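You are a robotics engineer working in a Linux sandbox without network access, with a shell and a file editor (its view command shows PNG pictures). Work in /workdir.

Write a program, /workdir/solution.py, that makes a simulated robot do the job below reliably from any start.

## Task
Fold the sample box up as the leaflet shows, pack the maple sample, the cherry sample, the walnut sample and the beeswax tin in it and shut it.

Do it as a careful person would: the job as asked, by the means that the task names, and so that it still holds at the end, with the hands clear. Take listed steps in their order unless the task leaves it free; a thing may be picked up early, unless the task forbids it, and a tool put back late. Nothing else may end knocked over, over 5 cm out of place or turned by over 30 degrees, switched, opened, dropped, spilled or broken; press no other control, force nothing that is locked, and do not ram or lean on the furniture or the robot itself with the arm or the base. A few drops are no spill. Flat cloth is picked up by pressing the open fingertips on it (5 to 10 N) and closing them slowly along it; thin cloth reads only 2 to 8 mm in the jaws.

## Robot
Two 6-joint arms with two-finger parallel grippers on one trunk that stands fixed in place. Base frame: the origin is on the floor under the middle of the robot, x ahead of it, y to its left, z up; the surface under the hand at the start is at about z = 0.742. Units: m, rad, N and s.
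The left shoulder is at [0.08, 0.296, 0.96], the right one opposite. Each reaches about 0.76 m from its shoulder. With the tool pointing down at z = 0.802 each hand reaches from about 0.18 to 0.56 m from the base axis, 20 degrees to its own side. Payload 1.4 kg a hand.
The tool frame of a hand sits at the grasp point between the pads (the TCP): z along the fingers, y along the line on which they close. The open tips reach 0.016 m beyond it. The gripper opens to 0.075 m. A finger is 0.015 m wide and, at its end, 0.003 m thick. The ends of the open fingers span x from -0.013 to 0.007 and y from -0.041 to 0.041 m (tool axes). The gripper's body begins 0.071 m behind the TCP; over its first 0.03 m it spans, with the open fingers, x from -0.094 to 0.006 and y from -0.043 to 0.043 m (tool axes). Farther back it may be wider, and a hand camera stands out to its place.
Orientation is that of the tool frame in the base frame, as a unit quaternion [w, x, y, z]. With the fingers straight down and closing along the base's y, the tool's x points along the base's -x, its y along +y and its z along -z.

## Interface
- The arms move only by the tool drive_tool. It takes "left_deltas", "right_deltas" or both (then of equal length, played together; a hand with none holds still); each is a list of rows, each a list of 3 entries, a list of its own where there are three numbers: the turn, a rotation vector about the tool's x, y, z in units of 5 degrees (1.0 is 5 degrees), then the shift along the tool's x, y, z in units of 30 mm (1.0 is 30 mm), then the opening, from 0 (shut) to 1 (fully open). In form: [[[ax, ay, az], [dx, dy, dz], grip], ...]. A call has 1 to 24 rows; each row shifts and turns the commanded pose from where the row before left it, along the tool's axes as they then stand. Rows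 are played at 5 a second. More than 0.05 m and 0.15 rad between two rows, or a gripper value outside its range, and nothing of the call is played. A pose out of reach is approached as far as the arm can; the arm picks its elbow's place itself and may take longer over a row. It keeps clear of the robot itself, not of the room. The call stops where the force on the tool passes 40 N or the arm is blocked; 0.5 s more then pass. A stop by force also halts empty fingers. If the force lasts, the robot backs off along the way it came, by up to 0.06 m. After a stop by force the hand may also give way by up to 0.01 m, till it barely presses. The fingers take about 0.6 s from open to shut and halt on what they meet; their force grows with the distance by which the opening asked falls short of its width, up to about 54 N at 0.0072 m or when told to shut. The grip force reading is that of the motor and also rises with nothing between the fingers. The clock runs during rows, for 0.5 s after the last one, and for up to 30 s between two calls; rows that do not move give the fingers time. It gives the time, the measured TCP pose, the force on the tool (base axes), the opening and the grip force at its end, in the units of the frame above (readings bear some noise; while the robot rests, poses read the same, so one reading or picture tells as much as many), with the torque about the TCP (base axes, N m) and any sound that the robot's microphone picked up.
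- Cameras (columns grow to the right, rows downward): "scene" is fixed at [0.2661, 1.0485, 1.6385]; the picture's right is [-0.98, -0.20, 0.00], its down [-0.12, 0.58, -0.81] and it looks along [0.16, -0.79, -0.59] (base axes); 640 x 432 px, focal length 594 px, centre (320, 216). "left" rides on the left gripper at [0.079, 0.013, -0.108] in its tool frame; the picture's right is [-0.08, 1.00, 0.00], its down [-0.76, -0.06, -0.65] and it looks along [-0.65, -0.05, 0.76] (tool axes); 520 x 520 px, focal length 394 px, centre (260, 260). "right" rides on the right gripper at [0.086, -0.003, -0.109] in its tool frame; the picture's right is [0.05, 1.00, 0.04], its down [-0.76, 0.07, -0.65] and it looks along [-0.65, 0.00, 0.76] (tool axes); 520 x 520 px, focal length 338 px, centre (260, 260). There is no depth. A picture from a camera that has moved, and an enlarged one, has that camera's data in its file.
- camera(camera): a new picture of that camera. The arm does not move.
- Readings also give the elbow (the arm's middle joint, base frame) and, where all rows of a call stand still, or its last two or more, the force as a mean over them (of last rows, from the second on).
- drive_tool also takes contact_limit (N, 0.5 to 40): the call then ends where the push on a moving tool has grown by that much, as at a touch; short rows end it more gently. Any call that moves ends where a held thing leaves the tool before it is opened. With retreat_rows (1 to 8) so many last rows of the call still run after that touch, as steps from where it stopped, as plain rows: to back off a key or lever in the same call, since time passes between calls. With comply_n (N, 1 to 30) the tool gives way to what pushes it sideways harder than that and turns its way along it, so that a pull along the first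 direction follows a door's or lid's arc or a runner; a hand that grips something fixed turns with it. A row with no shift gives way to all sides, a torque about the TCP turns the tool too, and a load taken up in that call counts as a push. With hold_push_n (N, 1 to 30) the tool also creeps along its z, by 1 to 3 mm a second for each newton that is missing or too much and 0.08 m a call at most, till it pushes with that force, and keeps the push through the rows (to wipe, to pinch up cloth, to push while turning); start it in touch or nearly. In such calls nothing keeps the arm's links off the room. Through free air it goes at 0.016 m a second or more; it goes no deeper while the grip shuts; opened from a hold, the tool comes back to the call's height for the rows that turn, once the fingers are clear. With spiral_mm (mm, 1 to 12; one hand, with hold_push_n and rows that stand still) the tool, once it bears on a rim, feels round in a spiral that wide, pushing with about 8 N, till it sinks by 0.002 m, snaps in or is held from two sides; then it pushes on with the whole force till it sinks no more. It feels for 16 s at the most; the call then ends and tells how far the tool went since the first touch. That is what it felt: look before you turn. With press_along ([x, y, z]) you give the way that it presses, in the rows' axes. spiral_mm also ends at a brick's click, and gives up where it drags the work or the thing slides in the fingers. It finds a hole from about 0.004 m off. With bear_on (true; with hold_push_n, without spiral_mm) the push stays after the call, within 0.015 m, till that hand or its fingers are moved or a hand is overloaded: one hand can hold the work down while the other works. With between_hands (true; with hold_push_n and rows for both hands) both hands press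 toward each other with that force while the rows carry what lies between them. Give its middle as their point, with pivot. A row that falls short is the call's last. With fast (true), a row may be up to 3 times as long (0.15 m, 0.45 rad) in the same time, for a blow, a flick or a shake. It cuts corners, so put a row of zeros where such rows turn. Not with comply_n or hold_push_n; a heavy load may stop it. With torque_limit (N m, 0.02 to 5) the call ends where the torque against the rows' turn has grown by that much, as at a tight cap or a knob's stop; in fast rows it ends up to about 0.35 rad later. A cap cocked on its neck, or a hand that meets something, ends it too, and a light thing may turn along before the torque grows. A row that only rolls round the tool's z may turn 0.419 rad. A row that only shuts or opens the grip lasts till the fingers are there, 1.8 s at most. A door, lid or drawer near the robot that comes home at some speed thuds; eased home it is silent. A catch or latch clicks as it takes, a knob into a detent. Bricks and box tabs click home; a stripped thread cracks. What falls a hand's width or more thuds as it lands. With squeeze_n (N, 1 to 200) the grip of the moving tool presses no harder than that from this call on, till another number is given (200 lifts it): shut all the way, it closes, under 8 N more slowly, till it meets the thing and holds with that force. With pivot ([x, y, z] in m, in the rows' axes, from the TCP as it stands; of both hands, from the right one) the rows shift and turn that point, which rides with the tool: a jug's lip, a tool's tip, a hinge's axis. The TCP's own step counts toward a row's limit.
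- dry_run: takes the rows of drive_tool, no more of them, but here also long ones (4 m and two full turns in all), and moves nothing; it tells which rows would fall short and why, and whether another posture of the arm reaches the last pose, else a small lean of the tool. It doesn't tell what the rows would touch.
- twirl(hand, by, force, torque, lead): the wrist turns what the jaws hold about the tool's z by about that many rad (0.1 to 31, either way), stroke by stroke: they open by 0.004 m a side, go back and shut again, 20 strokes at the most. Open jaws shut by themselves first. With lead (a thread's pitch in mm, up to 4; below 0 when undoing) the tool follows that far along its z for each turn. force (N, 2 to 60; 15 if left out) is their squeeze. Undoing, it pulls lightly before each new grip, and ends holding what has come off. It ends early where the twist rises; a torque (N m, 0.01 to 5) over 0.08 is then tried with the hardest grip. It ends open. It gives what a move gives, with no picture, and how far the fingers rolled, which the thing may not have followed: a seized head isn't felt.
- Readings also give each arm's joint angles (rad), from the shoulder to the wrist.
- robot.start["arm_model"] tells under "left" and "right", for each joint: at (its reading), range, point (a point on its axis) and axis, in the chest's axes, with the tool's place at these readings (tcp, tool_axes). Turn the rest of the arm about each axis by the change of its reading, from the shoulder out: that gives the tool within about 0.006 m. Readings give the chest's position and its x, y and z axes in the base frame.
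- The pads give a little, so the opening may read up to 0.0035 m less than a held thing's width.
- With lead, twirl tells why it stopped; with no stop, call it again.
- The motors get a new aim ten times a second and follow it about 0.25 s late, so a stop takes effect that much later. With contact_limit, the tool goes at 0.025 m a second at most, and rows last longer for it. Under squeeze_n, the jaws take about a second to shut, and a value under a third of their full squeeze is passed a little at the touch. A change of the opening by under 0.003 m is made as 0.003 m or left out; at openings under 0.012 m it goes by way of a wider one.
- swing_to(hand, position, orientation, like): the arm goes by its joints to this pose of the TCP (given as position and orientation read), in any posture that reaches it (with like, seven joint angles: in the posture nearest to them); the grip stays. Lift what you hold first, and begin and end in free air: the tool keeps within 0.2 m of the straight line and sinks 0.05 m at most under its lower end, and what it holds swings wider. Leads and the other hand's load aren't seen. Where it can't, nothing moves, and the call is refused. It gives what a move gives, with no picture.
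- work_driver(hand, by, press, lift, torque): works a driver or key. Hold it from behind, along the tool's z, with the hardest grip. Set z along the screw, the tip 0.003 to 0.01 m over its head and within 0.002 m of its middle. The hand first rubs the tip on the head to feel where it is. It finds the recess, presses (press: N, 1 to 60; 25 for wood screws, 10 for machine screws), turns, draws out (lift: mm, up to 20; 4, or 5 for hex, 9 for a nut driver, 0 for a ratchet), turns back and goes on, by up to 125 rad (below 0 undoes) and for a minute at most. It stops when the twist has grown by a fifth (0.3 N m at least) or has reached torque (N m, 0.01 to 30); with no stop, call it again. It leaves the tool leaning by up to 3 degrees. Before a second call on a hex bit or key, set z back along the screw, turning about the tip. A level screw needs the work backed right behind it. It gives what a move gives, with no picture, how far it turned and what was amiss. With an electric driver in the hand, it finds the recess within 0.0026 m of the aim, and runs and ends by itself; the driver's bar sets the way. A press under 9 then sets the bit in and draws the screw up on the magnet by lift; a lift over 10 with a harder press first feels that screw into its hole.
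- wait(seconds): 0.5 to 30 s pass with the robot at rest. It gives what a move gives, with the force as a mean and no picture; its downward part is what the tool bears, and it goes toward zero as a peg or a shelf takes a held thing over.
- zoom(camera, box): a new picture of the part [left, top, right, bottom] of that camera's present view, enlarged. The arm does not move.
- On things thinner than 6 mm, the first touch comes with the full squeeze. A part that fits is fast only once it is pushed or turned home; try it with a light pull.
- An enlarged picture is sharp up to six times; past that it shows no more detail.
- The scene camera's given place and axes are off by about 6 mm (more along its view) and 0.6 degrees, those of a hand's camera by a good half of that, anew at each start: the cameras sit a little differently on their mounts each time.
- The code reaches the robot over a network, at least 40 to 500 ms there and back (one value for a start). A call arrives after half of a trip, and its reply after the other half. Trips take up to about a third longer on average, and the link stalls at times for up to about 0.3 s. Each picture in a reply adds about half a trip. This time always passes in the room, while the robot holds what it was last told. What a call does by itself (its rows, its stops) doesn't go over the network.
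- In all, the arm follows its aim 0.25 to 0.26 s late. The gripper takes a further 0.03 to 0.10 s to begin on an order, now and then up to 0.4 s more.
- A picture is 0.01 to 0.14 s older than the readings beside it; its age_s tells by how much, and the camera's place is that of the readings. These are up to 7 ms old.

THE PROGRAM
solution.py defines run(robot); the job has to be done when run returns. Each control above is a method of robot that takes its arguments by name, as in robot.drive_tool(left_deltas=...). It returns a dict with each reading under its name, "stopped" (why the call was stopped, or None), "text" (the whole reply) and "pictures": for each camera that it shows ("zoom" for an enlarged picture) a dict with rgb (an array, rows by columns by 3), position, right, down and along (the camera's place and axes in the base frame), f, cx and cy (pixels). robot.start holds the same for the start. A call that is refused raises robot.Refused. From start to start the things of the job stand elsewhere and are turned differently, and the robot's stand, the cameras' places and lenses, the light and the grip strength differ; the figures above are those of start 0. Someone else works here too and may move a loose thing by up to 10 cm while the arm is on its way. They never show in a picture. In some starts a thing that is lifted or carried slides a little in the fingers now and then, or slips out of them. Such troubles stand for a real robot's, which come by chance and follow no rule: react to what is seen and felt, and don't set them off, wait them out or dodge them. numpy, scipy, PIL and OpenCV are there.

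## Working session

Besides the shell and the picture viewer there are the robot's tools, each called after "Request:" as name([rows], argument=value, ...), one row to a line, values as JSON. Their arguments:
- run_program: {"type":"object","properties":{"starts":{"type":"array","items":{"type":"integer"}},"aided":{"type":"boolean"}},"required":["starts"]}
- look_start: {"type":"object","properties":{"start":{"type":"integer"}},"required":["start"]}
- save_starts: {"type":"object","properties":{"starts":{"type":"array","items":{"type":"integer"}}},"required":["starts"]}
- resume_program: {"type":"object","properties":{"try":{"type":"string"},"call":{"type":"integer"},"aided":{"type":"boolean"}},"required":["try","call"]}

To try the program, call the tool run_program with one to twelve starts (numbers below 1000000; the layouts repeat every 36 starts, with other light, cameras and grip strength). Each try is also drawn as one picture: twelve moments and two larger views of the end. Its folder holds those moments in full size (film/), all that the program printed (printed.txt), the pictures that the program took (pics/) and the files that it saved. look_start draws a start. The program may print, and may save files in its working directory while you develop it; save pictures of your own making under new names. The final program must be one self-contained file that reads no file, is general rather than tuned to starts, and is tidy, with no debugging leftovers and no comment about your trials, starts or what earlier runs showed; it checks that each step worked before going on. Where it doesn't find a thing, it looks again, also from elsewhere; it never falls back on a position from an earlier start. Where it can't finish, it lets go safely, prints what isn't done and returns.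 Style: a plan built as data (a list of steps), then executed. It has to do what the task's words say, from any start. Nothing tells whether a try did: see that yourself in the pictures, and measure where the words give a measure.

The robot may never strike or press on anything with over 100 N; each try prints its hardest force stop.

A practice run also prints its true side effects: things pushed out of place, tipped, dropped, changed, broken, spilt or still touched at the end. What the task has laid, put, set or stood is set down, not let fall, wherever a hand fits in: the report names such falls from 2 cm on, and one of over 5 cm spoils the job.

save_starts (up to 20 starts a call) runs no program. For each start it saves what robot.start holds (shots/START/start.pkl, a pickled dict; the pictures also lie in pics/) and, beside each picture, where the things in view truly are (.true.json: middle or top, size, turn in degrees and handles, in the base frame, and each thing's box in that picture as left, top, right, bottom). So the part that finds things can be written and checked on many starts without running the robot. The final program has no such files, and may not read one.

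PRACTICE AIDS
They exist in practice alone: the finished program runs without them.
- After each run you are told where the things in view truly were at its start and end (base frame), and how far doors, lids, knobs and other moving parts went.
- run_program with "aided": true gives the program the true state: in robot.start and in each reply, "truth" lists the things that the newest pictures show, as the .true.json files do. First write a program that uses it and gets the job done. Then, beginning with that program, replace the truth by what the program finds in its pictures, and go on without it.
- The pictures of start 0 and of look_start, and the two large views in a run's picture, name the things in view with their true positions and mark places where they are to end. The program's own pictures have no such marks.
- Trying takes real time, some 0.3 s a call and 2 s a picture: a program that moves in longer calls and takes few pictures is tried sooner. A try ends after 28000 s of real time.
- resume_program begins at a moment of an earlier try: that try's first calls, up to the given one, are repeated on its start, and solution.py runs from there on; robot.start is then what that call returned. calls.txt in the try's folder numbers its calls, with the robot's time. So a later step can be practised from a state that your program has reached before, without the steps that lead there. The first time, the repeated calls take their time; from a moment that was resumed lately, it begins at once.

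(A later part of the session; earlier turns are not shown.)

```bash
cd /workdir && cat src/fold.py
```

```text
# ---------------------------------------------------------------- folding

ROLLED = ("front wall", "wall top", "inner wall")
# Where the base lies for the work: how far toward the front's hand, least distance from the robot and from the table's rim.
STATIONS = {"first": (0.07, 0.44, 0.19), "front": (0.07, 0.395, 0.09), "back": (-0.01, 0.395, 0.09)}
STAND_OFF = pose(None, (0.03, 0, -0.06))


def springback(angle):
    """By how many degrees a crease opens again after it was bent that far."""
    return min(angle, 0.42 * angle + 6)


def corner_drop(R):
    """How far the middle of a leaning fingertip stands above its lower corner."""
    return 0.005 * abs(R[2, 0]) * EZ


class Crease:
    """A panel's crease, at the spot where it is worked by a finger that slants outward by some degrees."""

    DEPTH, BEHIND = 0.014, 0.012

    def __init__(self, carton, name, spot=(0, 0), slant=0):
        panel, T = carton.panels[name], carton.place
        self.name, self.slant, self.width = name, slant, np.ptp(panel.corners @ panel.axis)
        self.length = max(np.max((carton.panels[other].corners - panel.crease) @ panel.out) for other in carton.carried_by(name))
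        self.span = self.length + self.BEHIND
        self.out, self.axis = T[:3, :3] @ panel.out, T[:3, :3] @ panel.axis
        self.origin = apply(T, panel.crease)
        self.origin += self.axis * (self.axis @ (carton.at(*spot, 0) - self.origin))

    def radial(self, angle):
        return cosd(angle) * self.out + sind(angle) * EZ

    def normal(self, angle):
        return self.radial(angle + 90)

    def finger(self, R, gap):
        """The tip of the outer finger's pad in the tool frame."""
        return TIP + np.sign(R[:, 1] @ self.out) * gap / 2 * EY

    def straddles(self):
        """(Cost, orientation) of a hand whose jaws close across the crease."""
        for side, lean in itertools.product((1, -1), range(-40, 41, 10)):
            yield lean ** 2 / 30, turn(self.axis, -self.slant) @ turn(self.out, lean) @ tool_axes(-EZ, side * self.axis)

    def above(self, R):
        return tip_at(R, self.origin + 0.02 * self.out + 0.08 * EZ)

    def pinched(self, R, roll):
        """The pose with the inner fingertip on the card just behind the crease and the outer one at the panel's edge."""
        point = self.origin - self.BEHIND * self.out + CARD / 2 * EZ + corner_drop(R)
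        return tip_at(turn(self.axis, roll) @ R, point, self.finger(R, -self.span))

    def pinching(self, R, roll, opening=None, push=4, press=23):
        return Goal(self.pinched(R, roll), -press * EZ - push * self.out, self.finger(R, -self.span), opening, 2)

    def pushed(self, angle, moment=0.0):
        """Where the tip of a finger is that holds the panel at an angle, and the force that it needs."""
        corner = self.origin + self.length * self.radial(angle) - CARD / 2 * self.normal(angle)
        if angle > 90 - self.slant:
            return corner - self.DEPTH * self.radial(angle), moment / (self.length - self.DEPTH) * self.normal(angle)
        way, depth = self.normal(max(angle, 80 - 1.5 * self.slant)), min(self.DEPTH, self.length * sind(angle) / cosd(self.slant))
        return corner - depth * self.radial(90 - self.slant), moment / self.length * way / (way @ self.normal(angle))

    def stages(self, R, start, peak):
        """Poses that a hand passes as it pushes the panel from one angle to another."""
        return [self.above(R)] + [tip_at(R, self.pushed(angle)[0] + outside * self.out, self.finger(R, gap))
                                  for angle, gap, outside in ((start, 0.066, 0.008), (min(80, peak), 0.035, 0), (peak, 0.035, 0))]

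    def angle_at(self, point):
        """The angle at which the panel is held by a finger with its tip at this point."""
        run, rise = (point - self.origin) @ self.radial(-self.slant), (point - self.origin) @ self.normal(-self.slant)
        if run > CARD / 2:
            return np.degrees(np.arccos(min(1, (run - CARD / 2) / self.length))) - self.slant
        return np.degrees(np.arctan2(-run, rise) + np.arcsin(CARD / 2 / max(np.hypot(run, rise), CARD))) + 90 - self.slant


class Job(Bench):
    stiffness = 0.026

    def hand(self, role):
        """The hand at the box's "front" or the one at its "lid"."""
        return HANDS[(role == "lid") == (self.carton.near > 0)]

    def slide(self, station):
        """Drags the box, its lid still flat, to a station with the fingertips of both hands."""
        carton, rig, target = self.carton, self.rig, self.workplace(station)
        self.station = station
        for _ in range(4):
            middle = pose(None, (0, 0.07, 0))
            miss = difference(carton.place @ middle, target @ middle)
            print('slide miss', miss[:2]*1000, np.degrees(miss[5:])) #D
            if np.linalg.norm(miss[:2]) < 0.015 and abs(miss[5]) < 0.06:
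                return
            motions = [blend(carton.place @ middle, target @ middle, share) @ inverse(carton.place @ middle)
                       for share in np.linspace(0, 1.08, 7)]
            ways = {}
            for hand in HANDS:
                self.park(hand)
                self.set_gap(hand, 0)
            for role, lidwards in (("front", (-25, 15) if carton.locked else (-60, -105)), ("lid", (200, 260, 305))):
                hand, options = self.hand(role), []
                for nearer, lidward in itertools.product((0, 65), lidwards):
                    track = [apply(motion, carton.at(nearer, lidward, 1.5)) for motion in motions]
                    points = (track[0] + 0.03 * EZ, *track[::3], track[-1] + 0.06 * EZ)
                    options += [Option(2 * cost + nearer / 30, [tip_at(R, point) for point in points], (R, track))
                                for cost, R in self.leanings(hand, track[3], 30) if self.tabletop.room(np.array(track)) > 0.015]
                option = self.choose(hand, options, still=2)
                self.travel(hand, option.postures[0])
                R, track = option.detail
                pull = 5 * (track[-1] - track[0]) / max(0.008, np.linalg.norm(track[-1] - track[0]))
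                ways[hand] = [Goal(option.poses[1], -11 * EZ, TIP)] + [Goal(tip_at(R, p), pull - 11 * EZ, TIP) for p in track[1:]]
            rig.move({hand: [Goal(way[0].pose)] + way for hand, way in ways.items()}, speed=0.03)
            for _ in range(3):
                lags = {hand: (apply(way[-1].pose, TIP) - apply(rig.tool(hand), TIP)) * (1, 1, 0) for hand, way in ways.items()}
                print('    lags', [l*1000 for l in lags.values()]) #D
                if np.abs(list(lags.values())).max() < 0.005:
                    break
                rig.move({hand: Goal(pose(None, np.clip(lag, -0.02, 0.02)) @ rig.aim(hand), rig.arms[hand].load[:3], TIP)
                          for hand, lag in lags.items()}, speed=0.03)
            stand = {hand: rig.tool(hand) for hand in HANDS}
            rig.move({hand: [Goal(T, -7 * EZ, TIP), Goal(T), Goal(raised(T, 0.05), rows=3)] for hand, T in stand.items()})
            self.park(self.hand("lid"))
            self.viewpoint(self.hand("front"), apply(target, (0, 0.04, 0)), carton.way(1, -1, 0))
            carton.place = target.copy()
            self.watch(self.hand("front"), reach=0.12)
        raise Failure("the box doesn't slide to its place")

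    def prise(self, name, firsts, seconds, least=13):
        """Starts the first panel: one hand springs its edge off the table in a pinch, so that the other gets a deeper bite."""
        rig, carton, starter, finisher = self.rig, self.carton, self.hand("lid"), self.hand("front")
        if carton.angles[name] >= least:
            return

        def options(spots, roll):
            for cost, *spot in spots:
                crease = Crease(carton, name, spot)
                yield from (Option(cost + more, [crease.above(R), crease.pinched(R, -5), crease.pinched(R, roll)], (R, spot))
                            for more, R in crease.straddles() if R[2, 0] < (0.4 if roll > 10 else 1))

        self.free_hands()
        second, first = self.team(self.feasible(finisher, options(seconds, 34), 0.07, press=22),
                                  self.feasible(starter, options(firsts, 6), 0.063, press=22))
        self.approach(starter, first, 0.063)
        self.approach(finisher, second, 0.07, joining=True)
        self.recheck(*HANDS)
        self.unsure = {name: (0, 50)}
        (R, start), (S, finish) = ((option.detail[0], Crease(carton, name, option.detail[1])) for option in (first, second))
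        push = self.feel_edge(starter, R, start)
        rig.move({starter: [start.pinching(R, -4.5, push=push, press=10), start.pinching(R, -3.5)]})
        s1(self, starter, start.finger(R, start.span), 'pressed'); print(angles(rig.robot)) #D
        self.bite(starter, R, start, -3.5, start.span - 0.0032)
        rig.move({starter: [start.pinching(R, roll) for roll in (0, 3, 6)]})
        print('     sprung', rig.gap(starter), rig.reply[starter+'_gripper_force'], angles(rig.robot)) #D
        finish.origin += finish.out * (finish.out @ (start.origin - finish.origin))
        rig.move({finisher: [Goal(raised(finish.pinched(S, -1), 0.02)), Goal(finish.pinched(S, -1)), finish.pinching(S, -1, push=0)]}, speed=0.06)
        s1(self, finisher, finish.finger(S, -rig.gap(finisher)), 'pressed'); print(angles(rig.robot)) #D
        self.bite(finisher, S, finish, -1, finish.span)
        peek(self, finisher, 'bitten') #D
        rig.move({starter: start.pinching(R, 6, 0.072, 0), finisher: finish.pinching(S, 0)})
        self.let_go(starter, 0.08)
        print('     alone', rig.gap(finisher), rig.reply[finisher+'_gripper_force'], angles(rig.robot)) #D
        tighter = rig.arms[finisher].grip * 0.075 - 0.0032
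        rig.move({finisher: [finish.pinching(S, roll, tighter if roll > 17 else None) for roll in range(2, 35, 4)]})
        print('     peak', rig.gap(finisher), rig.reply[finisher+'_gripper_force'], angles(rig.robot)); s1(self, finisher, finish.finger(S, -rig.gap(finisher))) #D
        rig.move({finisher: [*(finish.pinching(S, roll) for roll in (26, 18, 12)), finish.pinching(S, 9, 0.072, 0)]})
        self.let_go(finisher, 0.08)
        self.watch(*HANDS, reach=0.03)
        if carton.angles[name] < least:
            raise Failure(f"the {name} doesn't come off the table")

    def feel_edge(self, hand, R, crease):
        """Sets the outer fingertip on the table and slides it in till it shoves a flat panel's edge. Gives the push that this took."""
        rig, tip, tipped, push = self.rig, crease.finger(R, crease.span), turn(crease.axis, -6) @ R, 1.5
        edge = crease.pushed(0)[0] + corner_drop(R)
        over = Goal(tip_at(tipped, edge + 0.008 * (crease.out + EZ), tip))
        rig.move({hand: over}, speed=0.08)
        self.settle(hand, over, 0.002)
        for step in (0.008, 0.003, 0.003, 0.003, 0.003):
            rig.move({hand: Goal(raised(rig.aim(hand), -step))}, speed=0.04, rest=2)
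            s1(self, hand, tip, 'touch') #D
            if rig.push(hand, tip)[2] < -1.8:
                break
        inside = vec(*(edge - 0.005 * crease.out)[:2], apply(rig.tool(hand), tip)[2])
        for _ in range(8):
            rig.move({hand: Goal(tip_at(tipped, inside, tip), -2 * EZ - push * crease.out, tip, rows=2)}, speed=0.02, rest=1)
            s1(self, hand, tip, 'edge %.1f' % push) #D
            if (apply(rig.tool(hand), tip) - inside) @ crease.out < 0.0015:
                break
            push += 0.6
        crease.origin += (np.eye(3) - np.outer(crease.axis, crease.axis)) @ (apply(rig.tool(hand), tip) - edge)
        return push

    def bite(self, hand, R, crease, roll, gap):
        """Closes the jaws of a pinching hand step by step, till they squeeze the panel."""
        for closer in np.arange(3) * 0.0032:
            self.rig.move({hand: crease.pinching(R, roll, gap - closer)}, rest=1)
            print('     bite', self.rig.gap(hand), self.rig.reply[hand+'_gripper_force'], angles(self.rig.robot)) #D
            if self.rig.reply[hand + "_gripper_force"] > 9:
                return

    def lever(self, role, name, pins, handles, tilt, lags=(0, 0.3, 0.6, 0.9), least=12):
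        """Starts a flat panel's crease: one hand pins the panel to the table, the other tilts the box up by a wall."""
        hand, rig, carton = self.hand(role), self.rig, self.carton
        crease, risen, options = Crease(carton, name), copy.copy(carton), []
        if carton.angles[name] >= least:
            return

        def tilted(T, angle, lag=0.0):
            """A pose that goes along with the box, but for a share of the turn, by which the wall bends or swivels in the jaws."""
            pivot = T[:3, 3] if abs(T[:3, 1] @ crease.axis) > 0.7 else apply(withdrawn(T, -0.028), TIP)
            return about(crease.origin, turn(crease.axis, -angle)) @ about(pivot, turn(crease.axis, lag * angle)) @ T

        for (cost, T), lag in itertools.product(self.clasps(handles), lags):
            options.append(Option(cost + 40 * lag, [withdrawn(T), T, tilted(T, tilt / 2, lag), tilted(T, tilt, lag)], lag))
        risen.place = tilted(carton.place, tilt)
        self.free_hands()
        lifters = self.feasible(hand, options, 0.03, but=carton.carried_by(*handles))
        option = self.hold(other_hand(hand), pins, lifters, 27, risen.blocks(but=carton.carried_by(name)))
        lag, rest = option.detail, tilt - springback(tilt)
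        print('    lag', lag) #D
        self.approach(hand, option, 0.034, joining=True)
        T, crease = self.clasp(hand, option, 0, 10 if lag else 30), Crease(carton, name)
        self.unsure = {name: (0, 45)}
        for angle in (10, 20, 30, 40): rig.move({hand: [Goal(tilted(T, angle, lag), 1.5 * EZ)]}, speed=0.06); s1(self, hand); print(angle, angles(rig.robot)) #D
        rig.move({hand: [Goal(tilted(T, angle, lag), 1.5 * EZ) for angle in np.linspace(0, tilt, 6)[5:]]}, speed=0.06)
        peek(self, tag='lever') #D
        rig.move({hand: [Goal(tilted(T, angle, lag)) for angle in np.linspace(tilt, rest, 4)]}, speed=0.08)
        self.let_go(other_hand(hand), 0.08)
        rig.move({hand: [Goal(tilted(T, angle, lag)) for angle in np.linspace(rest, 0, 4)]}, speed=0.06, rest=1)
        self.let_go(hand)
        self.watch(*HANDS)
        if carton.angles[name] < least:
            raise Failure(f"the {name} stays flat")

    def sweep(self, hand, R, crease, peak, under=False):
        """Pushes a raised panel over to an angle with the pad of one finger, and eases it back."""
        rig, start = self.rig, self.carton.angles[crease.name]
        wide, lift = max(0.035, crease.length * cosd(start) + 0.019), corner_drop(R)

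        def goal(angle, share=1.0, extra=0.0):
            gap = np.interp(angle, (start, max(80, start + 1)), (wide, 0.035))
            point, force = crease.pushed(angle, self.stiffness * crease.width * springback(max(angle, 90)))
            tip, force = crease.finger(R, gap), force * np.interp(angle - start, (0, 25), (0.8, 1.05))
            return Goal(tip_at(R, point + lift, tip), share * force + extra * unit(force), tip, gap)

        first = goal(start, 0)
        beside = pose(None, 0.008 * crease.out) @ first.pose
        if not under:
            rig.move({hand: [Goal(withdrawn(beside, 0.035), opening=first.opening), Goal(beside), first]}, speed=0.06)
        angle, extra = start, 0.0
        if start < 60:
            rig.move({hand: [goal(angle) for angle in (start, *np.linspace(start, 60, 7))]}, speed=0.02)
            angle = 60
            s1(self, hand, crease.finger(R, rig.gap(hand)), '60') #D
        for _ in range(14):
            aim = min(angle + 10, peak)
            rig.move({hand: goal(aim, min(1, (aim - start) / springback(aim)), extra)}, speed=0.02)
            tip = apply(rig.tool(hand), crease.finger(R, rig.gap(hand))) - lift
            angle = crease.angle_at(tip)
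            if 0: print('     %.0f is %.0f r %.0f' % (aim, angle, 1000 * np.linalg.norm(np.cross(tip - crease.origin, crease.axis))), 'ff', dirn(self, rig.arms[hand].load[:3]), 'push', dirn(self, rig.push(hand, crease.finger(R, 0.035))), true_angle(self, crease.name)) #D
            if angle > min(peak - 1.5, aim + 18, 165):
                break
            extra = np.clip(extra + np.interp(angle, (100, 140), (0.1, 0.4)) * (aim + 3 - angle), -2, 16)
        if peak > 165:
            angle = peak
            rig.move({hand: goal(peak, 1, 12)}, speed=0.02, rest=3)
        peek(self, hand, 'peak') #D
        rest = angle - springback(angle)
        back = [goal(step, max(0, 0.7 * (step - rest) / (angle - rest))) for step in np.linspace(angle, rest - 12, 8)]
        rig.move({hand: back + [Goal(withdrawn(back[-1].pose, 0.045)), Goal(crease.above(R))]}, speed=0.05, rest=1)
        self.carton.angles[crease.name] = rest

    def fold(self, role, name, spots, holds, peak, least):
        """Folds a panel over to a peak angle, at one of the spots, so that it stays at the least angle or more."""
        hand, carton, options = self.hand(role), self.carton, []
        if carton.angles[name] >= least:
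            return
        for cost, *spot in spots:
            crease = Crease(carton, name, spot)
            options += [Option(cost + more, crease.stages(R, carton.angles[name], peak), (R, spot)) for more, R in crease.straddles()]
        self.free_hands()
        option = self.hold(other_hand(hand), holds, self.feasible(hand, options, 0.06, but=carton.carried_by(name)))
        R, spot = option.detail
        self.travel(hand, option.postures[0])
        self.recheck(hand)
        for _ in range(3):
            self.unsure = {name: (0, 120), **{ear: (-55, 5) for ear in carton.carried_by(name)[1:]}}
            self.sweep(hand, R, Crease(carton, name, spot), peak)
            self.watch(hand)
            if carton.angles[name] >= least:
                return
        raise Failure(f"the {name} doesn't stay up")

    def on_ear(self, name, angle, facing, lean):
        """The pose of a hand that has an ear between its jaws."""
        ear = self.carton.panels[name]
        up = self.carton.panels[ear.parent].out
        R = turn(ear.axis, max(0, -angle)) @ tool_axes(-up, facing * ear.out) @ turn(EY, lean)
        return (self.carton.frames({name: angle, ear.parent: 92})[name]
                @ tip_at(R, ear.crease + (0.041 + 0.003 * facing) * ear.out + 0.045 * up, vec(-0.007, 0, -0.002)))

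    def tuck(self, role, name, holds, peak=160, least=75):
        """Twists an ear inward between the jaws, so far that it stays at about a right angle."""
        hand, rig, carton = self.hand(role), self.rig, self.carton
        side, start, options = carton.panels[name].parent, carton.angles[name], []
        if start >= least:
            return
        for facing, first, last in itertools.product((1, -1), range(-30, 31, 15), range(-30, 31, 15)):
            def grasp(angle, facing=facing, leans=(first, last)):
                return self.on_ear(name, angle, facing, np.interp(angle, (0, 150), leans))
            poses = [raised(grasp(start), 0.05)] + [grasp(angle) for angle in np.linspace(start, peak + 3, 5)] + [raised(grasp(85), 0.05)]
            options.append(Option((abs(first) + abs(last) + abs(first - last)) / 4, poses, grasp))
        self.free_hands()
        workers = self.feasible(hand, options, 0.026, but=[name, side])
        option = (self.hold_by if isinstance(holds, dict) else self.hold)(other_hand(hand), holds, workers)
        grasp = option.detail
        self.set_gap(hand, 0.04)
        self.travel(hand, option.postures[0])
        self.recheck(hand)
        for _ in range(3):
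            self.unsure = {side: (55, 100), name: (-45, 130)}
            first, start, rest = grasp(carton.angles[name]), max(carton.angles[name], 0), peak - 4 - springback(peak)
            rig.move({hand: [Goal(raised(first, 0.04)), Goal(first), Goal(grasp(start), opening=0.02), Goal(grasp(start), opening=0.005, rows=3)]}, speed=0.06)
            rig.move({hand: [Goal(grasp(angle)) for angle in np.linspace(start, peak, 12)]}, speed=0.04, rest=1)
            s1(self, hand); print('      ', np.degrees(difference(rig.aim(hand), rig.tool(hand))[3:]), angles(rig.robot)) #D
            rig.move({hand: [Goal(grasp(angle), opening=gap) for angle, gap in np.linspace((peak - 5, 0.013), (rest, 0.03), 6)]
                      + [Goal(raised(grasp(rest), 0.05))]}, speed=0.06, rest=1)
            carton.angles[name] = rest
            self.watch(hand)
            if carton.angles[name] >= least:
                return
            peak = min(peak + least + 8 - carton.angles[name], 170)
        raise Failure(f"the {name} doesn't stay in")

    def rolling(self, R, angles, gap):
        """The goal for the leading finger that holds the front wall, its top and the inner wall at these angles."""
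        carton, depth, total = self.carton, 0.019, sum(angles)
        frames, inward = carton.frames(dict(zip(ROLLED, angles))), carton.way(0, 1, 0)
        T = frames["inner wall"]
        contact = apply(T, (0, -0.1873 + depth * np.interp(total, (100, 120), (0, 1)), -CARD / 2))
        tip = contact - np.interp(total, (100, 120), (1, 0)) * (min(depth, contact[2] - self.table) * EZ + 0.27 * depth * inward) - 0.003 * inward
        force = np.interp(angles[0], (15, 60), (3.8, 2.6)) * inward + np.interp(angles[0], (0, 30, 85), (1, 0, -1.5)) * EZ
        point = TIP + np.sign(R[:, 1] @ inward) * gap / 2 * EY
        return Goal(tip_at(R, tip + corner_drop(R), point), force, point, gap)

    def roll_front(self, holds):
        hand, rig, carton = self.hand("front"), self.rig, self.carton
        crease = Crease(carton, "wall top")
        if carton.locked:
            return
        options = [Option(cost, [crease.above(R), *(self.rolling(R, angles, 0.045).pose
                                                    for angles in ((0, 15, 0), (45, 40, 5), (90, 60, 10), (90, 90, 80)))], R)
                   for cost, R in crease.straddles()]
        self.free_hands()
        option = self.hold(other_hand(hand), holds, self.feasible(hand, options, 0.066, but=ROLLED))
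        R = option.detail
        self.travel(hand, option.postures[0])
        self.recheck(hand)
        self.unsure = dict(zip(ROLLED, ((0, 91), (0, 100), (0, 110))))
        self.roll(hand, R)
        self.check_roll(hand)

    def check_roll(self, hand):
        """Takes the front wall for locked if both tabs were heard to click, or else if it is seen to stay."""
        carton, braced = self.carton, ("near side", "far side", "near front ear", "far front ear")
        carton.angles.update(zip((*ROLLED, *braced), (89.5, 85, 94, *[89.5] * 4)))
        if self.rig.clicks < 2:
            self.watch(hand)
            if carton.angles["front wall"] < 85 or sum(carton.angles[name] for name in ROLLED) < 262:
                raise Failure("the front wall doesn't stay rolled")
        carton.locked, self.unsure = {*ROLLED, *braced}, {}
        self.watch(hand)

    def roll(self, hand, R):
        """Pushes the front wall up by the inner wall's edge, and goes on over the ears and down."""
        rig, carton, inward = self.rig, self.carton, self.carton.way(0, 1, 0)

        def finger(gap):
            return TIP + np.sign(R[:, 1] @ inward) * gap / 2 * EY

        def reached():
            return carton.measure(apply(rig.tool(hand), finger(rig.gap(hand))) - corner_drop(R))[1:]

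        def goal(lidward, up, push, press, gap=0.066):
            point = carton.at(0, lidward, up) + corner_drop(R)
            return Goal(tip_at(R, point, finger(gap)), push * inward - press * EZ, finger(gap), gap)

        def tell(tag): print('    ', tag, reached(), 'g%.1f' % (rig.gap(hand) * 1000), dirn(self, rig.push(hand, finger(rig.gap(hand)))), angles(rig.robot)) #D
        start = vec(*(carton.angles[name] for name in ROLLED))
        first = pose(None, carton.way(0, -0.007, 0)) @ self.rolling(R, start, 0.012).pose
        rig.move({hand: [Goal(raised(first, 0.03), opening=0.012), Goal(first)]}, speed=0.06)
        top, inner = max(40, start[1] + 12), start[2] + 11
        stages = [(*start, 0.012), (start[0] + 6, start[1] + 12, inner - 5, 0.012), (max(35, start[0] + 10), top, inner, 0.03), (85, top + 10, inner, 0.06)]
        rig.move({hand: [self.rolling(R, values[:3], values[3]) for a, b in zip(stages, stages[1:]) for values in np.linspace(a, b, 5)[1:]]}, speed=0.025)
        tell('up') #D
        for press in (8, 8, 12, 15):
            for g in (goal(-51, 64, 1.5, 3.5), goal(-48, 54, 1.5, 5), goal(-48, 42, 1.5, press)):
                rig.move({hand: g}, speed=0.025)
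                tell('') #D
            if reached()[1] < 46:
                break
            rig.move({hand: goal(-54, 72, 2, 2)}, speed=0.025)
            tell('ease') #D
        rig.move({hand: [goal(-50, 38, 0, 6, 0.04), goal(-57, 30, 0, 5, 0.027), goal(-57, 10, 0, 4, 0.027)]}, speed=0.025)
        tell('down') #D
        rig.clicks = 0
        shut = goal(-73, 14, 2, 0, 0.01)
        shut.opening = 0
        rig.move({hand: shut}, speed=0.025, rest=5, squeeze_n=40)
        rig.move({hand: shut}, rest=3, squeeze_n=200)
        tell('shut') #D
        T = rig.tool(hand)
        tilted = about(apply(T, TIP), turn(np.cross(EZ, inward), 9)) @ T
        rig.move({hand: [Goal(T, -18 * EZ), Goal(tilted, -18 * EZ, rows=5), Goal(T, rows=5), Goal(T, opening=0.035, rows=3),
                         Goal(raised(T, 0.055))]}, speed=0.06)
        self.set_gap(hand, 0)
        top = tip_at(R, carton.at(0, -75, 54))
        rig.move({hand: [Goal(top), Goal(top, -27 * EZ, TIP), Goal(top, -27 * EZ, TIP, rows=2), Goal(top), Goal(raised(top, 0.05))]}, speed=0.06)
        tell('locked %d' % rig.clicks) #D

    def lidding(self, wall, lid, depth, share=1.0, nearer=0):
        """The goal for the finger that holds back wall and lid at these angles, its tip that far past the lid's edge."""
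        carton, front, angle = self.carton, self.carton.way(0, -1, 0), wall + lid
        T = carton.frames({"back wall": wall, "lid": lid})["lid"]
        edge = 0.328 if carton.angles["flap"] < 45 else 0.2855
        R = turn(np.cross(front, EZ), 30) @ tool_axes(-EZ, carton.way(1, 0, 0))
        gap = np.interp(angle, (90, 120), (0.066, 0.045))
        tip = apply(T, (carton.near * nearer, edge, -CARD / 2)) + depth / 1000 * (R[:, 2] if angle < 60 else -T[:3, 1])
        rise = np.interp(angle, (30, 60, 100, 130, 180), (45, 30, -10, -50, -80))
        point = TIP - np.sign(R[:, 1] @ front) * gap / 2 * EY
        return Goal(tip_at(R, tip, point), share * 1.2 * (cosd(rise) * front + sind(rise) * EZ), point, gap)
```

```bash
cd /workdir && cat src/job.py src/rig.py
```

```text
# ---------------------------------------------------------------- moving and looking

TIP = vec(-0.001, 0, 0.0165)
USUAL_POSTURE = vec(0.5, 0.5, 1.4, 1, 1.57, 0)
PARKED = vec(-0.3, -0.7, 2.2, 1.2, 1.57, 0)
OVERVIEW = [vec(1.2, -0.4, 1.8, 1.3, 2.1, -1.8), vec(0.8, -0.4, 1.4, 1.3, 1.4, -1.7), vec(0.4, 0.1, 1.0, 1.3, 1.9, -1.9),
            vec(0.3, -0.1, 1.4, 1.4, 2.2, -1.9), vec(-0.2, -0.5, 1.9, 1.3, 2.2, -1.7)]


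def tip_at(R, point, tip=TIP):
    return pose(R, point - R @ tip)


def lowest(R):
    """The part of the shut fingertips that meets a level surface first."""
    return TIP - vec(0.005, 0.003, 0) * np.tanh(15 * R[2, :3])


def raised(T, height):
    return pose(None, height * EZ) @ T


def withdrawn(T, height=0.055):
    """A hand's pose, raised along what stands between its jaws."""
    return pose(None, height * unit(EZ - T[:3, 1] * T[2, 1])) @ T


def borne_out(tally, names):
    """Whether enough of these panels' edges were found where they were looked for."""
    fitting, sought = sum((tally[name] for name in names), vec(2, 0))
    return fitting > 0.43 * sought


class Option:
    """A way for a hand to do something: what speaks against it, the poses that it passes, and any detail."""

    def __init__(self, cost, poses, detail=None):
        self.cost, self.poses, self.detail = cost, poses, detail
        self.postures = self.balls = None

    def __lt__(self, other):
        return self.cost < other.cost


class Bench:
    """What is known of the workplace, and how the arms get about in it."""

    def __init__(self, robot):
        self.rig = Rig(robot)
        self.table = 0.742
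        self.tabletop = Block(np.eye(4), (0.6, -0.5, 0), (1, 0.4, 1.1))
        self.carton, self.station, self.unsure = None, None, {}
        self.items, self.packed, self.carried = {}, {}, None
        self.clasping = set()

    def low_things(self, but=()):
        """The table and what lies on it, but for some panels or items."""
        return ([floor(self.table)] + (self.carton.blocks(but=but) if self.carton else [])
                + [item.block() for name, item in self.items.items() if name not in (*but, *self.packed, self.carried)])

    def travel(self, hand, q, extra=()):
        arm = self.rig.arms[hand]
        self.rig.anchor(hand)
        if np.abs(arm.aim - q).max() < 1e-3:
            return
        obstacles = TRUNK + [self.tabletop] + self.low_things() + [Balls(self.rig.balls(other_hand(hand)))] + list(extra)
        way = find_way(arm, q, self.rig.gap(hand), obstacles)
        if way is None:
            raise Failure(f"the {hand} arm finds no free way")
        self.rig.swing(hand, way)

    def park(self, hand):
        self.let_go(hand)
        self.travel(hand, PARKED)

    def postures(self, hand, poses):
        """Motor angles for a series of poses; None if one is out of reach."""
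        arm, found = self.rig.arms[hand], [USUAL_POSTURE]
        for T in poses:
            if np.linalg.norm(apply(T, (-0.044, 0, -0.166)) - arm.chain.points[0] - 0.04 * EZ) > 0.62:
                return None
            q, miss = arm.solve(T, found[-1])
            if miss > 5e-4:
                return None
            found.append(q)
        return found[1:]

    def feasible(self, hand, options, gap=0.0, but=(), avoid=(), fingers=6, still=99, press=0, also=()):
        """Yields the options that are in reach and leave room, the best first, with their postures and the space they take."""
        arm, ready = self.rig.arms[hand], []
        high, low = TRUNK + [self.tabletop], self.low_things(but) + list(also)
        for option in sorted(options):
            while ready and ready[0].cost <= option.cost:
                yield heapq.heappop(ready)
            option.postures, spaces, room = self.postures(hand, option.poses), [], 1.0
            for k, q in enumerate(option.postures or ()):
                spaces.append(arm_balls(arm, q, gap))
                room = min(room, np.min((q - arm.chain.low) / SAFE_FROM_LOW), np.min((arm.chain.high - q) / SAFE_FROM_HIGH),
                           *((thing.clearance(spaces[k]) - 0.008) / 0.025 for thing in high),
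                           *((thing.clearance(spaces[k]) - 0.012) / 0.04 for thing in avoid),
                           *(thing.clearance(spaces[k][fingers:]) / 0.012 for thing in (low if k < still else low[:1])))
            if spaces and room > 0 and press:
                spaces.append(arm_balls(arm, arm.beyond(option.postures[1], Goal(option.poses[1], -press * EZ, TIP).load), gap))
                room = min(room, *((thing.clearance(spaces[-1]) - 0.008) / 0.025 for thing in [*TRUNK, *avoid]))
            if spaces and room > 0:
                option.cost += 40 * (1 - room) + 70 * max(0, 1.1 - min(q[2] for q in option.postures))
                option.balls = np.vstack(spaces)
                option.room = room #D
                heapq.heappush(ready, option)
        yield from sorted(ready)

    def choose(self, hand, options, *limits, **more):
        for option in self.feasible(hand, options, *limits, **more):
            tell(self, hand, option) #D
            return option
        raise Failure(f"the {hand} hand has no room")

    def team(self, workers, holders):
        """The best pair of a working and a holding hand's options that keep clear of each other."""
        workers, best = list(itertools.islice(workers, 30)), (np.inf, None)
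        for holder in holders if workers else ():
            if holder.cost + workers[0].cost >= best[0]:
                break
            for worker in workers:
                room = min(1, (Balls(worker.balls).clearance(holder.balls) - 0.008) / 0.025)
                if room > 0:
                    best = min(best, (holder.cost + worker.cost + 40 * (1 - room), (worker, holder)))
        if best[1] is None:
            raise Failure("the hands have no room to work together")
        tell(self, 'work', best[1][0]); tell(self, 'hold', best[1][1], 'apart %.0f total %.0f' % (1000 * Balls(best[1][0].balls).clearance(best[1][1].balls), best[0])) #D
        return best[1]

    def leanings(self, hand, point, most=50):
        """(Cost, orientation) of a hand that points down at a place."""
        home = unit((self.rig.arms[hand].chain.points[0] - point) * (1, 1, 0))
        for lean in range(0, most + 1, 10):
            for aside in (0, -30, 30, -60, 60, -90, 90) if lean else (0,):
                tilt = turn(np.cross(EZ, turn(EZ, aside) @ home), lean)
                for roll in (0, -45, 45, -90, 90):
                    yield lean ** 2 / 30 + abs(aside) / 30 + abs(roll) / 30, tilt @ tool_axes(-EZ, turn(EZ, roll) @ home)

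    def approach(self, hand, option, gap, joining=False):
        """Takes a hand to the first pose of an option. Unless it joins the other hand, that one makes way if it must."""
        self.set_gap(hand, gap)
        if not joining and Balls(option.balls).clearance(self.rig.balls(other_hand(hand))) < 0.03:
            self.park(other_hand(hand))
        self.travel(hand, option.postures[0])

    def hold(self, hand, spots, workers, force=24, also=()):
        """Presses the box to the table at one of the spots (cost, nearer, lidward). Gives the other hand's option that suits it."""
        options = [Option(cost + more, [tip_at(R, self.carton.at(*spot, up), lowest(R)) for up in (30, 1.5, 70)])
                   for cost, *spot in spots for more, R in self.leanings(hand, self.carton.at(*spot, 0), 40)]
        worker, holder = self.team(workers, self.feasible(hand, options, press=force, also=also))
        self.approach(hand, holder, 0)
        T = holder.poses[1]
        self.rig.move({hand: [Goal(raised(T, -0.001)), Goal(T, -force * EZ, lowest(T))]}, speed=0.06)
        return worker

    def clasps(self, handles):
        """(Cost, pose) of a hand that has a wall between its jaws; handles gives the spots for each wall."""
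        carton = self.carton
        for wall, spots in handles.items():
            along = carton.place[:3, :3] @ carton.panels[wall].axis
            slope = about(apply(carton.place, carton.panels[wall].crease), turn(along, carton.angles[wall] - 90))
            for (cost, *spot), side, lean in itertools.product(spots, (1, -1), range(-40, 41, 10)):
                R = turn(np.cross(EZ, along), lean) @ tool_axes(-EZ, side * along)
                yield cost + lean ** 2 / 40, slope @ tip_at(R, carton.at(*spot, 28))

    def clasp(self, hand, option, force=8, squeeze=25):
        """Takes a wall between the jaws and holds the box down by it."""
        T = self.recheck(hand) @ option.poses[1]
        self.clasping.add(hand)
        self.rig.move({hand: [Goal(withdrawn(T, 0.035)), Goal(T), Goal(T, opening=0), Goal(T, rows=5), Goal(T, -force * EZ, TIP)]},
                      speed=0.06, squeeze_n=squeeze)
        return T

    def hold_by(self, hand, handles, workers):
        """Holds the box by a wall. Gives the other hand's option that suits it."""
        options = [Option(cost, [withdrawn(T), T]) for cost, T in self.clasps(handles)]
        worker, holder = self.team(workers, self.feasible(hand, options, 0.03, but=self.carton.carried_by(*handles), press=8))
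        self.approach(hand, holder, 0.034)
        self.clasp(hand, holder)
        return worker

    def let_go(self, hand, height=0.06):
        """Lifts a hand that presses on the box or clasps it."""
        if hand in self.clasping:
            T = self.rig.tool(hand)
            self.rig.move({hand: [Goal(T, opening=0.034), Goal(T, rows=4), Goal(withdrawn(T, height))]}, squeeze_n=200)
            self.clasping.remove(hand)
        elif self.rig.arms[hand].load.any():
            T = self.rig.aim(hand)
            self.rig.move({hand: [Goal(T), Goal(raised(T, 0.01), rows=2), Goal(raised(T, height))]})

    def free_hands(self):
        for hand in HANDS:
            self.let_go(hand)

    def settle(self, hand, goal, within=0.0012):
        """Brings a hand that has come to rest near a goal closer to it."""
        for _ in range(3):
            lag = goal.pose[:3, 3] - self.rig.tool(hand)[:3, 3]
            if np.linalg.norm(lag) < within:
                break
            further = copy.copy(goal)
            further.pose = pose(None, np.clip(0.8 * lag, -0.006, 0.006)) @ self.rig.aim(hand)
            self.rig.move({hand: further})

    def set_gap(self, hand, gap):
        if abs(self.rig.arms[hand].grip * 0.075 - gap) > 1e-4:
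            self.rig.move({hand: Goal(self.rig.aim(hand), opening=gap)}, rest=2, squeeze_n=200)

    def viewpoint(self, hand, point, toward):
        """Takes a hand to where its camera looks down on a point, from about the given side."""
        arm, options = self.rig.arms[hand], []
        sight = arm.mount[:3, :3] @ unit((0, -0.17, 1))
        for aside in range(-150, 181, 30):
            for lean in (-20, 0, 20):
                for sideways in (0, -20, 20):
                    R = tool_axes(-EZ, turn(EZ, aside) @ toward) @ turn(EY, -lean) @ turn(EX, sideways)
                    for distance in (0.33, 0.39):
                        T = tip_at(R, point, arm.mount[:3, 3] + distance * sight)
                        options.append(Option(abs(aside) / 4 + (lean + 20) / 5 + abs(sideways) / 10 + 30 * distance, [T]))
        avoid = [Balls(self.rig.balls(other_hand(hand))), floor(self.table + 0.02)]
        self.travel(hand, self.choose(hand, options, self.rig.gap(hand), fingers=0, avoid=avoid).postures[0])

    def watch(self, *hands, reach=0.015):
        """Finds the box and the creases in doubt anew, with these hands' cameras and the scene camera."""
        carton, corners = self.carton, self.carton.corners()
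        for hand in hands:
            self.rig.anchor(hand)
        views = [*map(self.rig.look, hands), self.rig.look_scene(np.vstack([corners, corners + 0.05 * EZ]))]
        place, angles, eyes = carton.place, carton.angles, [view.place for view in views]
        before = copy.deepcopy(self.carton), eyes #D
        for reach in [reach] + [wider for wider in (0.048, 0.12) if wider > reach]:
            carton.angles = dict(angles)
            tally = carton.track(views, self.unsure, reach)
            report(self, views, before, self.unsure, reach, tally) #D
            strain = max(np.linalg.norm(np.cross(*(apply(inverse(T), carton.place[:3, 3]) for T in (eye, view.place))))
                         / np.linalg.norm(eye[:3, 3] - place[:3, 3]) for eye, view in zip(eyes, views))
            if strain < 0.008 and sum(tally.values())[0] > 40 and borne_out(tally, tally) and borne_out(tally, self.unsure):
                self.unsure = {}
                return tally
            carton.place, carton.angles = place, angles
            for view, eye in zip(views, eyes):
                view.place = eye
        raise Failure("the box isn't seen where it should be")

    def recheck(self, *hands):
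        """Makes sure that the box is still about where the hands were sent. Gives the way that it has moved."""
        before = self.carton.place
        self.watch(*hands, reach=0.006)
        if np.linalg.norm(difference(before, self.carton.place) * (1, 1, 0, 0, 0, 0.15)) > 0.02:
            raise Failure("the box has been moved")
        return self.carton.place @ inverse(before)


# ---------------------------------------------------------------- the robot

class Failure(Exception):
    """A step can't be done."""


class Halt(Failure):
    """The robot has ended a move early."""


def tool_axes(along, x_hint):
    """Orientation with the fingers along a direction and the camera's side toward another."""
    z = unit(along)
    x = unit(np.asarray(x_hint, float) - z * (z @ x_hint))
    return np.column_stack([x, np.cross(z, x), z])


class Goal:
    """A true pose of a tool, with the force that it exerts there at one of its points and the jaws' gap."""

    def __init__(self, place, force=(0, 0, 0), point=(0, 0, 0), opening=None, rows=1):
        self.pose, self.opening, self.rows = place, opening, rows
        self.load = np.concatenate([force, np.cross(place[:3, :3] @ point, force)])


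class Rig:
    """Moves the arms to true poses and takes pictures from true places."""

    clicks = 0

    def __init__(self, robot):
        self.robot = robot
        self.reply = robot.start
        self.arms = {hand: Arm(robot.start, hand) for hand in HANDS}
        self.scene = View(robot.start["pictures"]["scene"], "scene")
        self.tints = dict.fromkeys(("scene", *HANDS), USUAL_TINT)

    def joints(self, hand):
        """The motor angles, sharpened by the finer reading of the tool's position."""
        q = read_joints(self.reply, hand)
        T, J = self.arms[hand].chain.jacobian(q)
        return q + np.linalg.pinv(J[:3], 0.05) @ (self.reply[hand + "_position"] - T[:3, 3])

    def tool(self, hand):
        arm = self.arms[hand]
        return arm.frames(arm.short_of(self.joints(hand)), swing=arm.drift[0])[0]

    def aim(self, hand):
        return self.arms[hand].tool(self.arms[hand].aim)

    def gap(self, hand):
        return self.reply[hand + "_finger_gap"]

    def balls(self, hand):
        return arm_balls(self.arms[hand], self.joints(hand), self.gap(hand))

    def push(self, hand, point):
        """The force that a point of the tool exerts, from how far the joints trail their command."""
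        arm, q = self.arms[hand], self.joints(hand)
        T, points, axes = arm.chain.frames(q)
        torques = STIFFNESS * (arm.chain.solve(arm.sent, q)[0] - q - arm.drift * DEAD_BAND)
        levers = np.cross(axes, apply(T, point) - points)
        return np.linalg.lstsq(levers / FRICTION[:, None], torques / FRICTION, rcond=None)[0]

    def cut_short(self, hand):
        """Whether the motors' effort shows that the robot has dropped the command that was sent."""
        arm, q = self.arms[hand], self.joints(hand)
        T, J = arm.chain.jacobian(q)
        if np.linalg.norm(arm.sent[:3, 3] - T[:3, 3]) < (0.012 if arm.load.any() else 0.035):
            return False
        felt = -J.T @ np.concatenate([self.reply[hand + "_force"], self.reply[hand + "_wrist_torque"]])
        missing = STIFFNESS * (arm.chain.solve(arm.sent, q)[0] - q) - felt
        weights = np.linalg.inv(J.T * np.repeat((1.5, 0.05), 3) ** 2 @ J + np.diag(FRICTION ** 2))
        return missing @ weights @ missing > felt @ weights @ felt + 40

    def play(self, paths, slips=3, **options):
        """Plays lists of (motor angles, load, opening), aiming beyond them by what the joints give under the load."""
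        rows = {hand: [] for hand in paths}
        for k in range(max(map(len, paths.values()))):
            ahead, parts = {}, 1
            for hand, path in paths.items():
                arm = self.arms[hand]
                q, arm.load, arm.grip = path[min(k, len(path) - 1)]
                arm.drift, arm.aim = np.clip(arm.drift + (q - arm.aim) / 0.006, -1, 1), q
                ahead[hand] = arm.chain.forward(arm.beyond(q, arm.load) + arm.drift * DEAD_BAND)
                shift, angle = np.linalg.norm(difference(arm.sent, ahead[hand]).reshape(2, 3), axis=1)
                parts = max(parts, 1 + int(shift / 0.0499), 1 + int(angle / 0.1499))
            for hand, T in ahead.items():
                arm = self.arms[hand]
                for left in range(parts, 0, -1):
                    step = inverse(arm.sent) @ blend(arm.sent, T, 1 / left)
                    arm.sent = T if left == 1 else arm.sent @ step
                    rows[hand].append(([np.round(rotvec_of(step[:3, :3]) / np.radians(5), 6).tolist(),
                                        np.round(step[:3, 3] / 0.03, 6).tolist(), float(arm.grip)], arm.sent, k))
        for first in range(0, len(rows[hand]), 24):
            for hand in rows:
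                options[hand + "_deltas"], sent, steps = map(list, zip(*rows[hand][first:first + 24]))
                self.arms[hand].sent = sent[-1]
            before = {hand: self.joints(hand) for hand in HANDS if hand not in paths}
            self.reply = self.robot.drive_tool(**options)
            self.clicks += self.reply["text"].count("click")
            if self.reply["stopped"] or any(map(self.cut_short, HANDS)):
                reason = self.reply["stopped"] or "the held thing left the tool"
                k = steps[:max(1, int((re.findall(r"row (\d+)", reason) or [24])[0]))][-1]
                paths = {hand: path[min(k, len(path) - 1):] for hand, path in paths.items()}
                for hand, path in paths.items():
                    self.arms[hand].grip = path[0][2]
                self.resume(before)
                if "held thing" in reason and slips and not any(len(arm.held) for arm in self.arms.values()):
                    return self.play(paths, slips - 1, **options)
                raise Halt("an arm was stopped on its way")
            if "out of reach" in self.reply["text"]:
                for hand in paths:
                    self.arms[hand].restart(self.joints(hand))
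                raise Halt("an arm has fallen short of its way")

    def resume(self, resting):
        """Takes up the commands after a stop, which drops them for both hands, so that a resting hand presses again."""
        self.reply, presses = self.robot.wait(seconds=1.0), {}
        for hand, arm in self.arms.items():
            if hand in resting and arm.load.any():
                presses[hand] = [(arm.aim, share * arm.load, arm.grip) for share in (0.3, 0.6, 0.8, 0.95)]
            arm.restart(resting.get(hand, self.joints(hand)))
        if presses:
            self.play(presses)

    def anchor(self, hand):
        """Makes a command that is only roughly known exact again. The hand has to be in free air."""
        arm = self.arms[hand]
        if arm.adrift and not arm.load.any():
            try:
                self.reply = self.robot.swing_to(
                    hand=hand, position=arm.sent[:3, 3].tolist(), like=self.reply[hand + "_joint angles"],
                    orientation=np.roll(Rotation.from_matrix(arm.sent[:3, :3]).as_quat(), 1).tolist())
                arm.adrift = bool(self.reply["stopped"])
            except self.robot.Refused:
                pass
            if arm.adrift:
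                arm.restart(self.joints(hand))

    def move(self, goals, speed=0.15, rest=0, **options):
        """Takes tools along straight lines through lists of goals, in step with each other."""
        goals = {hand: way if isinstance(way, list) else [way] for hand, way in goals.items()}
        paths = {hand: [(self.arms[hand].aim, self.arms[hand].load, self.arms[hand].grip)] for hand in goals}
        now = {hand: self.aim(hand) for hand in goals}
        for k in range(max(map(len, goals.values()))):
            ahead = {hand: way[k] for hand, way in goals.items() if k < len(way) and way[k] is not None}
            count = 1
            for hand, goal in ahead.items():
                step = difference(now[hand], goal.pose)
                count = max(count, goal.rows, int(np.ceil(max(
                    np.linalg.norm(step[:3]) / min(0.04, speed / 5), np.linalg.norm(step[3:]) / min(0.11, speed * 2),
                    np.linalg.norm(goal.load[:3] - paths[hand][-1][1][:3]) / 3))))
            for hand, path in paths.items():
                q, load, grip = path[-1]
                for share in np.arange(1, count + 1) / count:
                    if hand not in ahead:
                        path.append(path[-1])
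                        continue
                    goal = ahead[hand]
                    q, miss = self.arms[hand].solve(blend(now[hand], goal.pose, share), q)
                    if miss > 0.004:
                        raise Failure(f"the {hand} hand can't reach its way")
                    opening = grip if goal.opening is None else grip + (np.clip(goal.opening / 0.075, 0, 1) - grip) * share
                    path.append((q, load + (goal.load - load) * share, opening))
            now.update({hand: goal.pose for hand, goal in ahead.items()})
        self.play({hand: path[1:] + [path[-1]] * rest for hand, path in paths.items()}, **options)

    def swing(self, hand, stops):
        """Takes an arm through a list of motor angles."""
        arm, path = self.arms[hand], []
        fine = [a + (b - a) * share for a, b in zip([arm.aim] + stops, stops)
                for share in np.linspace(0, 1, 2 + int(np.abs(b - a).max() / 0.012))[1:]]
        T, q, previous = arm.sent, arm.aim, arm.aim
        for ahead in fine:
            step = difference(T, arm.chain.forward(ahead))
            if np.linalg.norm(step[:3]) > 0.046 or np.linalg.norm(step[3:]) > 0.14 or np.abs(ahead - q).max() > 0.17:
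                path.append(previous)
                T, q = arm.chain.forward(previous), previous
            previous = ahead
        self.play({hand: [(q, np.zeros(6), arm.grip) for q in path + [stops[-1]] * 3]})

    def look(self, hand):
        arm = self.arms[hand]
        picture = self.robot.camera(camera=hand)["pictures"][hand]
        view = View(picture, hand, self.tool(hand) @ arm.camera_on_tool(), self.tints[hand])
        view.joints, view.swing, view.gap = self.joints(hand), arm.drift[0], self.gap(hand)
        view.hide_solids(gripper_solids(view.gap), 6, arm.camera_on_tool())
        view.hide(self.balls(other_hand(hand)))
        return view

    def look_scene(self, points):
        """An enlarged picture of the part of the scene that holds these points."""
        pixels = self.scene.pixels(points)
        low = np.clip(pixels.min(axis=0) - 8, 0, self.scene.size - 60)
        high = np.clip(pixels.max(axis=0) + 8, low + 60, self.scene.size)
        reply = self.robot.zoom(camera="scene", box=[int(v) for v in (*low, *high)])
        view = View(reply["pictures"]["zoom"], "scene", self.scene.place, self.tints["scene"])
        view.hide(np.vstack([self.balls(hand) for hand in HANDS]))
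        return view


FINGER_MARK = vec(0.0048, 0, 0.0165) + 0.003 * vec(-0.84, 0, -0.54)
JOINT_SCATTER = np.radians([0.06, 0.04, 0.04, 0.07, 0.1, 0.12])


class Survey:
    """Sightings of the flat blank and the fingertips, and the arms' and cameras' errors that explain them."""

    def __init__(self, rig, blank):
        self.rig = rig
        self.blanks = [blank]
        self.sightings = []
        self.fingertips = {}
        self.scene_error = np.zeros(6)

    def add(self, view, found):
        seen, covariance = found
        covariance = covariance + np.diag(vec(2, 2, 2, 8, 8, 4) * 1e-4) ** 2
        if view.camera in HANDS:
            _, points, axes = self.rig.arms[view.camera].frames(view.joints)
            R = self.blanks[-1][:3, :3]
            J = np.vstack([(np.cross(axes, self.blanks[-1][:3, 3] - points) @ R).T, (axes @ R).T]) * JOINT_SCATTER
            covariance = covariance + J @ J.T
        self.sightings.append((view.without_picture(), len(self.blanks) - 1, seen, np.linalg.inv(np.linalg.cholesky(covariance))))

    def place_of(self, view, errors=None):
        """Where a picture was truly taken from."""
        if view.camera == "scene":
            return nudged(view.given, self.scene_error if errors is None else errors)
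        arm = self.rig.arms[view.camera]
        return arm.frames(view.joints, errors, view.swing)[0] @ arm.camera_on_tool(errors)

    def misses(self, camera, errors, blanks):
        if camera == "scene":
            out = [errors / vec(0.006, 0.006, 0.012, 0.01, 0.01, 0.01)]
        else:
            arm = self.rig.arms[camera]
            out = [(errors - ERROR_USUAL) / ERROR_SPREAD]
            if camera in self.fingertips:
                view, travel, tips = self.fingertips[camera]
                marks = view.pixels(FINGER_MARK + np.outer([-0.5, 0.5], EY) * travel, arm.camera_on_tool(errors))
                thickness = (tips[3] - tips[2]) / 2
                out.append((marks - [tips[0] + thickness, tips[1] - thickness]).ravel() / 0.4)
        for view, stage, seen, weights in self.sightings:
            if view.camera == camera:
                out.append(weights @ difference(np.eye(4), inverse(blanks[stage]) @ self.place_of(view, errors) @ seen))
        return np.concatenate(out)

    def solve(self):
        """Gauss-Newton over the blank's place and the errors of both arms and the scene camera."""
        def moved(step):
            return [nudged(blank, vec(u, v, step[0], 0, 0, angle))
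                    for blank, (u, v, angle) in zip(self.blanks, step[1:ends[0]].reshape(-1, 3))]
        errors = {"scene": self.scene_error, **{hand: arm.errors for hand, arm in self.rig.arms.items()}}
        ends = np.cumsum([1 + 3 * len(self.blanks)] + [len(e) for e in errors.values()])
        for _ in range(3):
            rows, values = [], []
            for (camera, e), first, last in zip(errors.items(), ends, ends[1:]):
                value = self.misses(camera, e, self.blanks)
                J = np.zeros((len(value), ends[-1]))
                J[:, :ends[0]] = np.array([self.misses(camera, e, moved(d)) - value for d in 1e-6 * np.eye(ends[0])]).T
                J[:, first:last] = np.array([self.misses(camera, e + d, self.blanks) - value
                                             for d in 1e-6 * np.eye(len(e))]).T
                trust = (1 + (value / 4) ** 2) ** -0.5
                rows.append(J * 1e6 * trust[:, None])
                values.append(value * trust)
            step = -np.linalg.lstsq(np.vstack(rows), np.concatenate(values), rcond=None)[0]
            self.blanks = moved(step)
            for e, first, last in zip(errors.values(), ends, ends[1:]):
                e += step[first:last]
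            if np.abs(step).max() < 2e-3:
                break
        self.rig.scene.place = nudged(self.rig.scene.given, self.scene_error)
```

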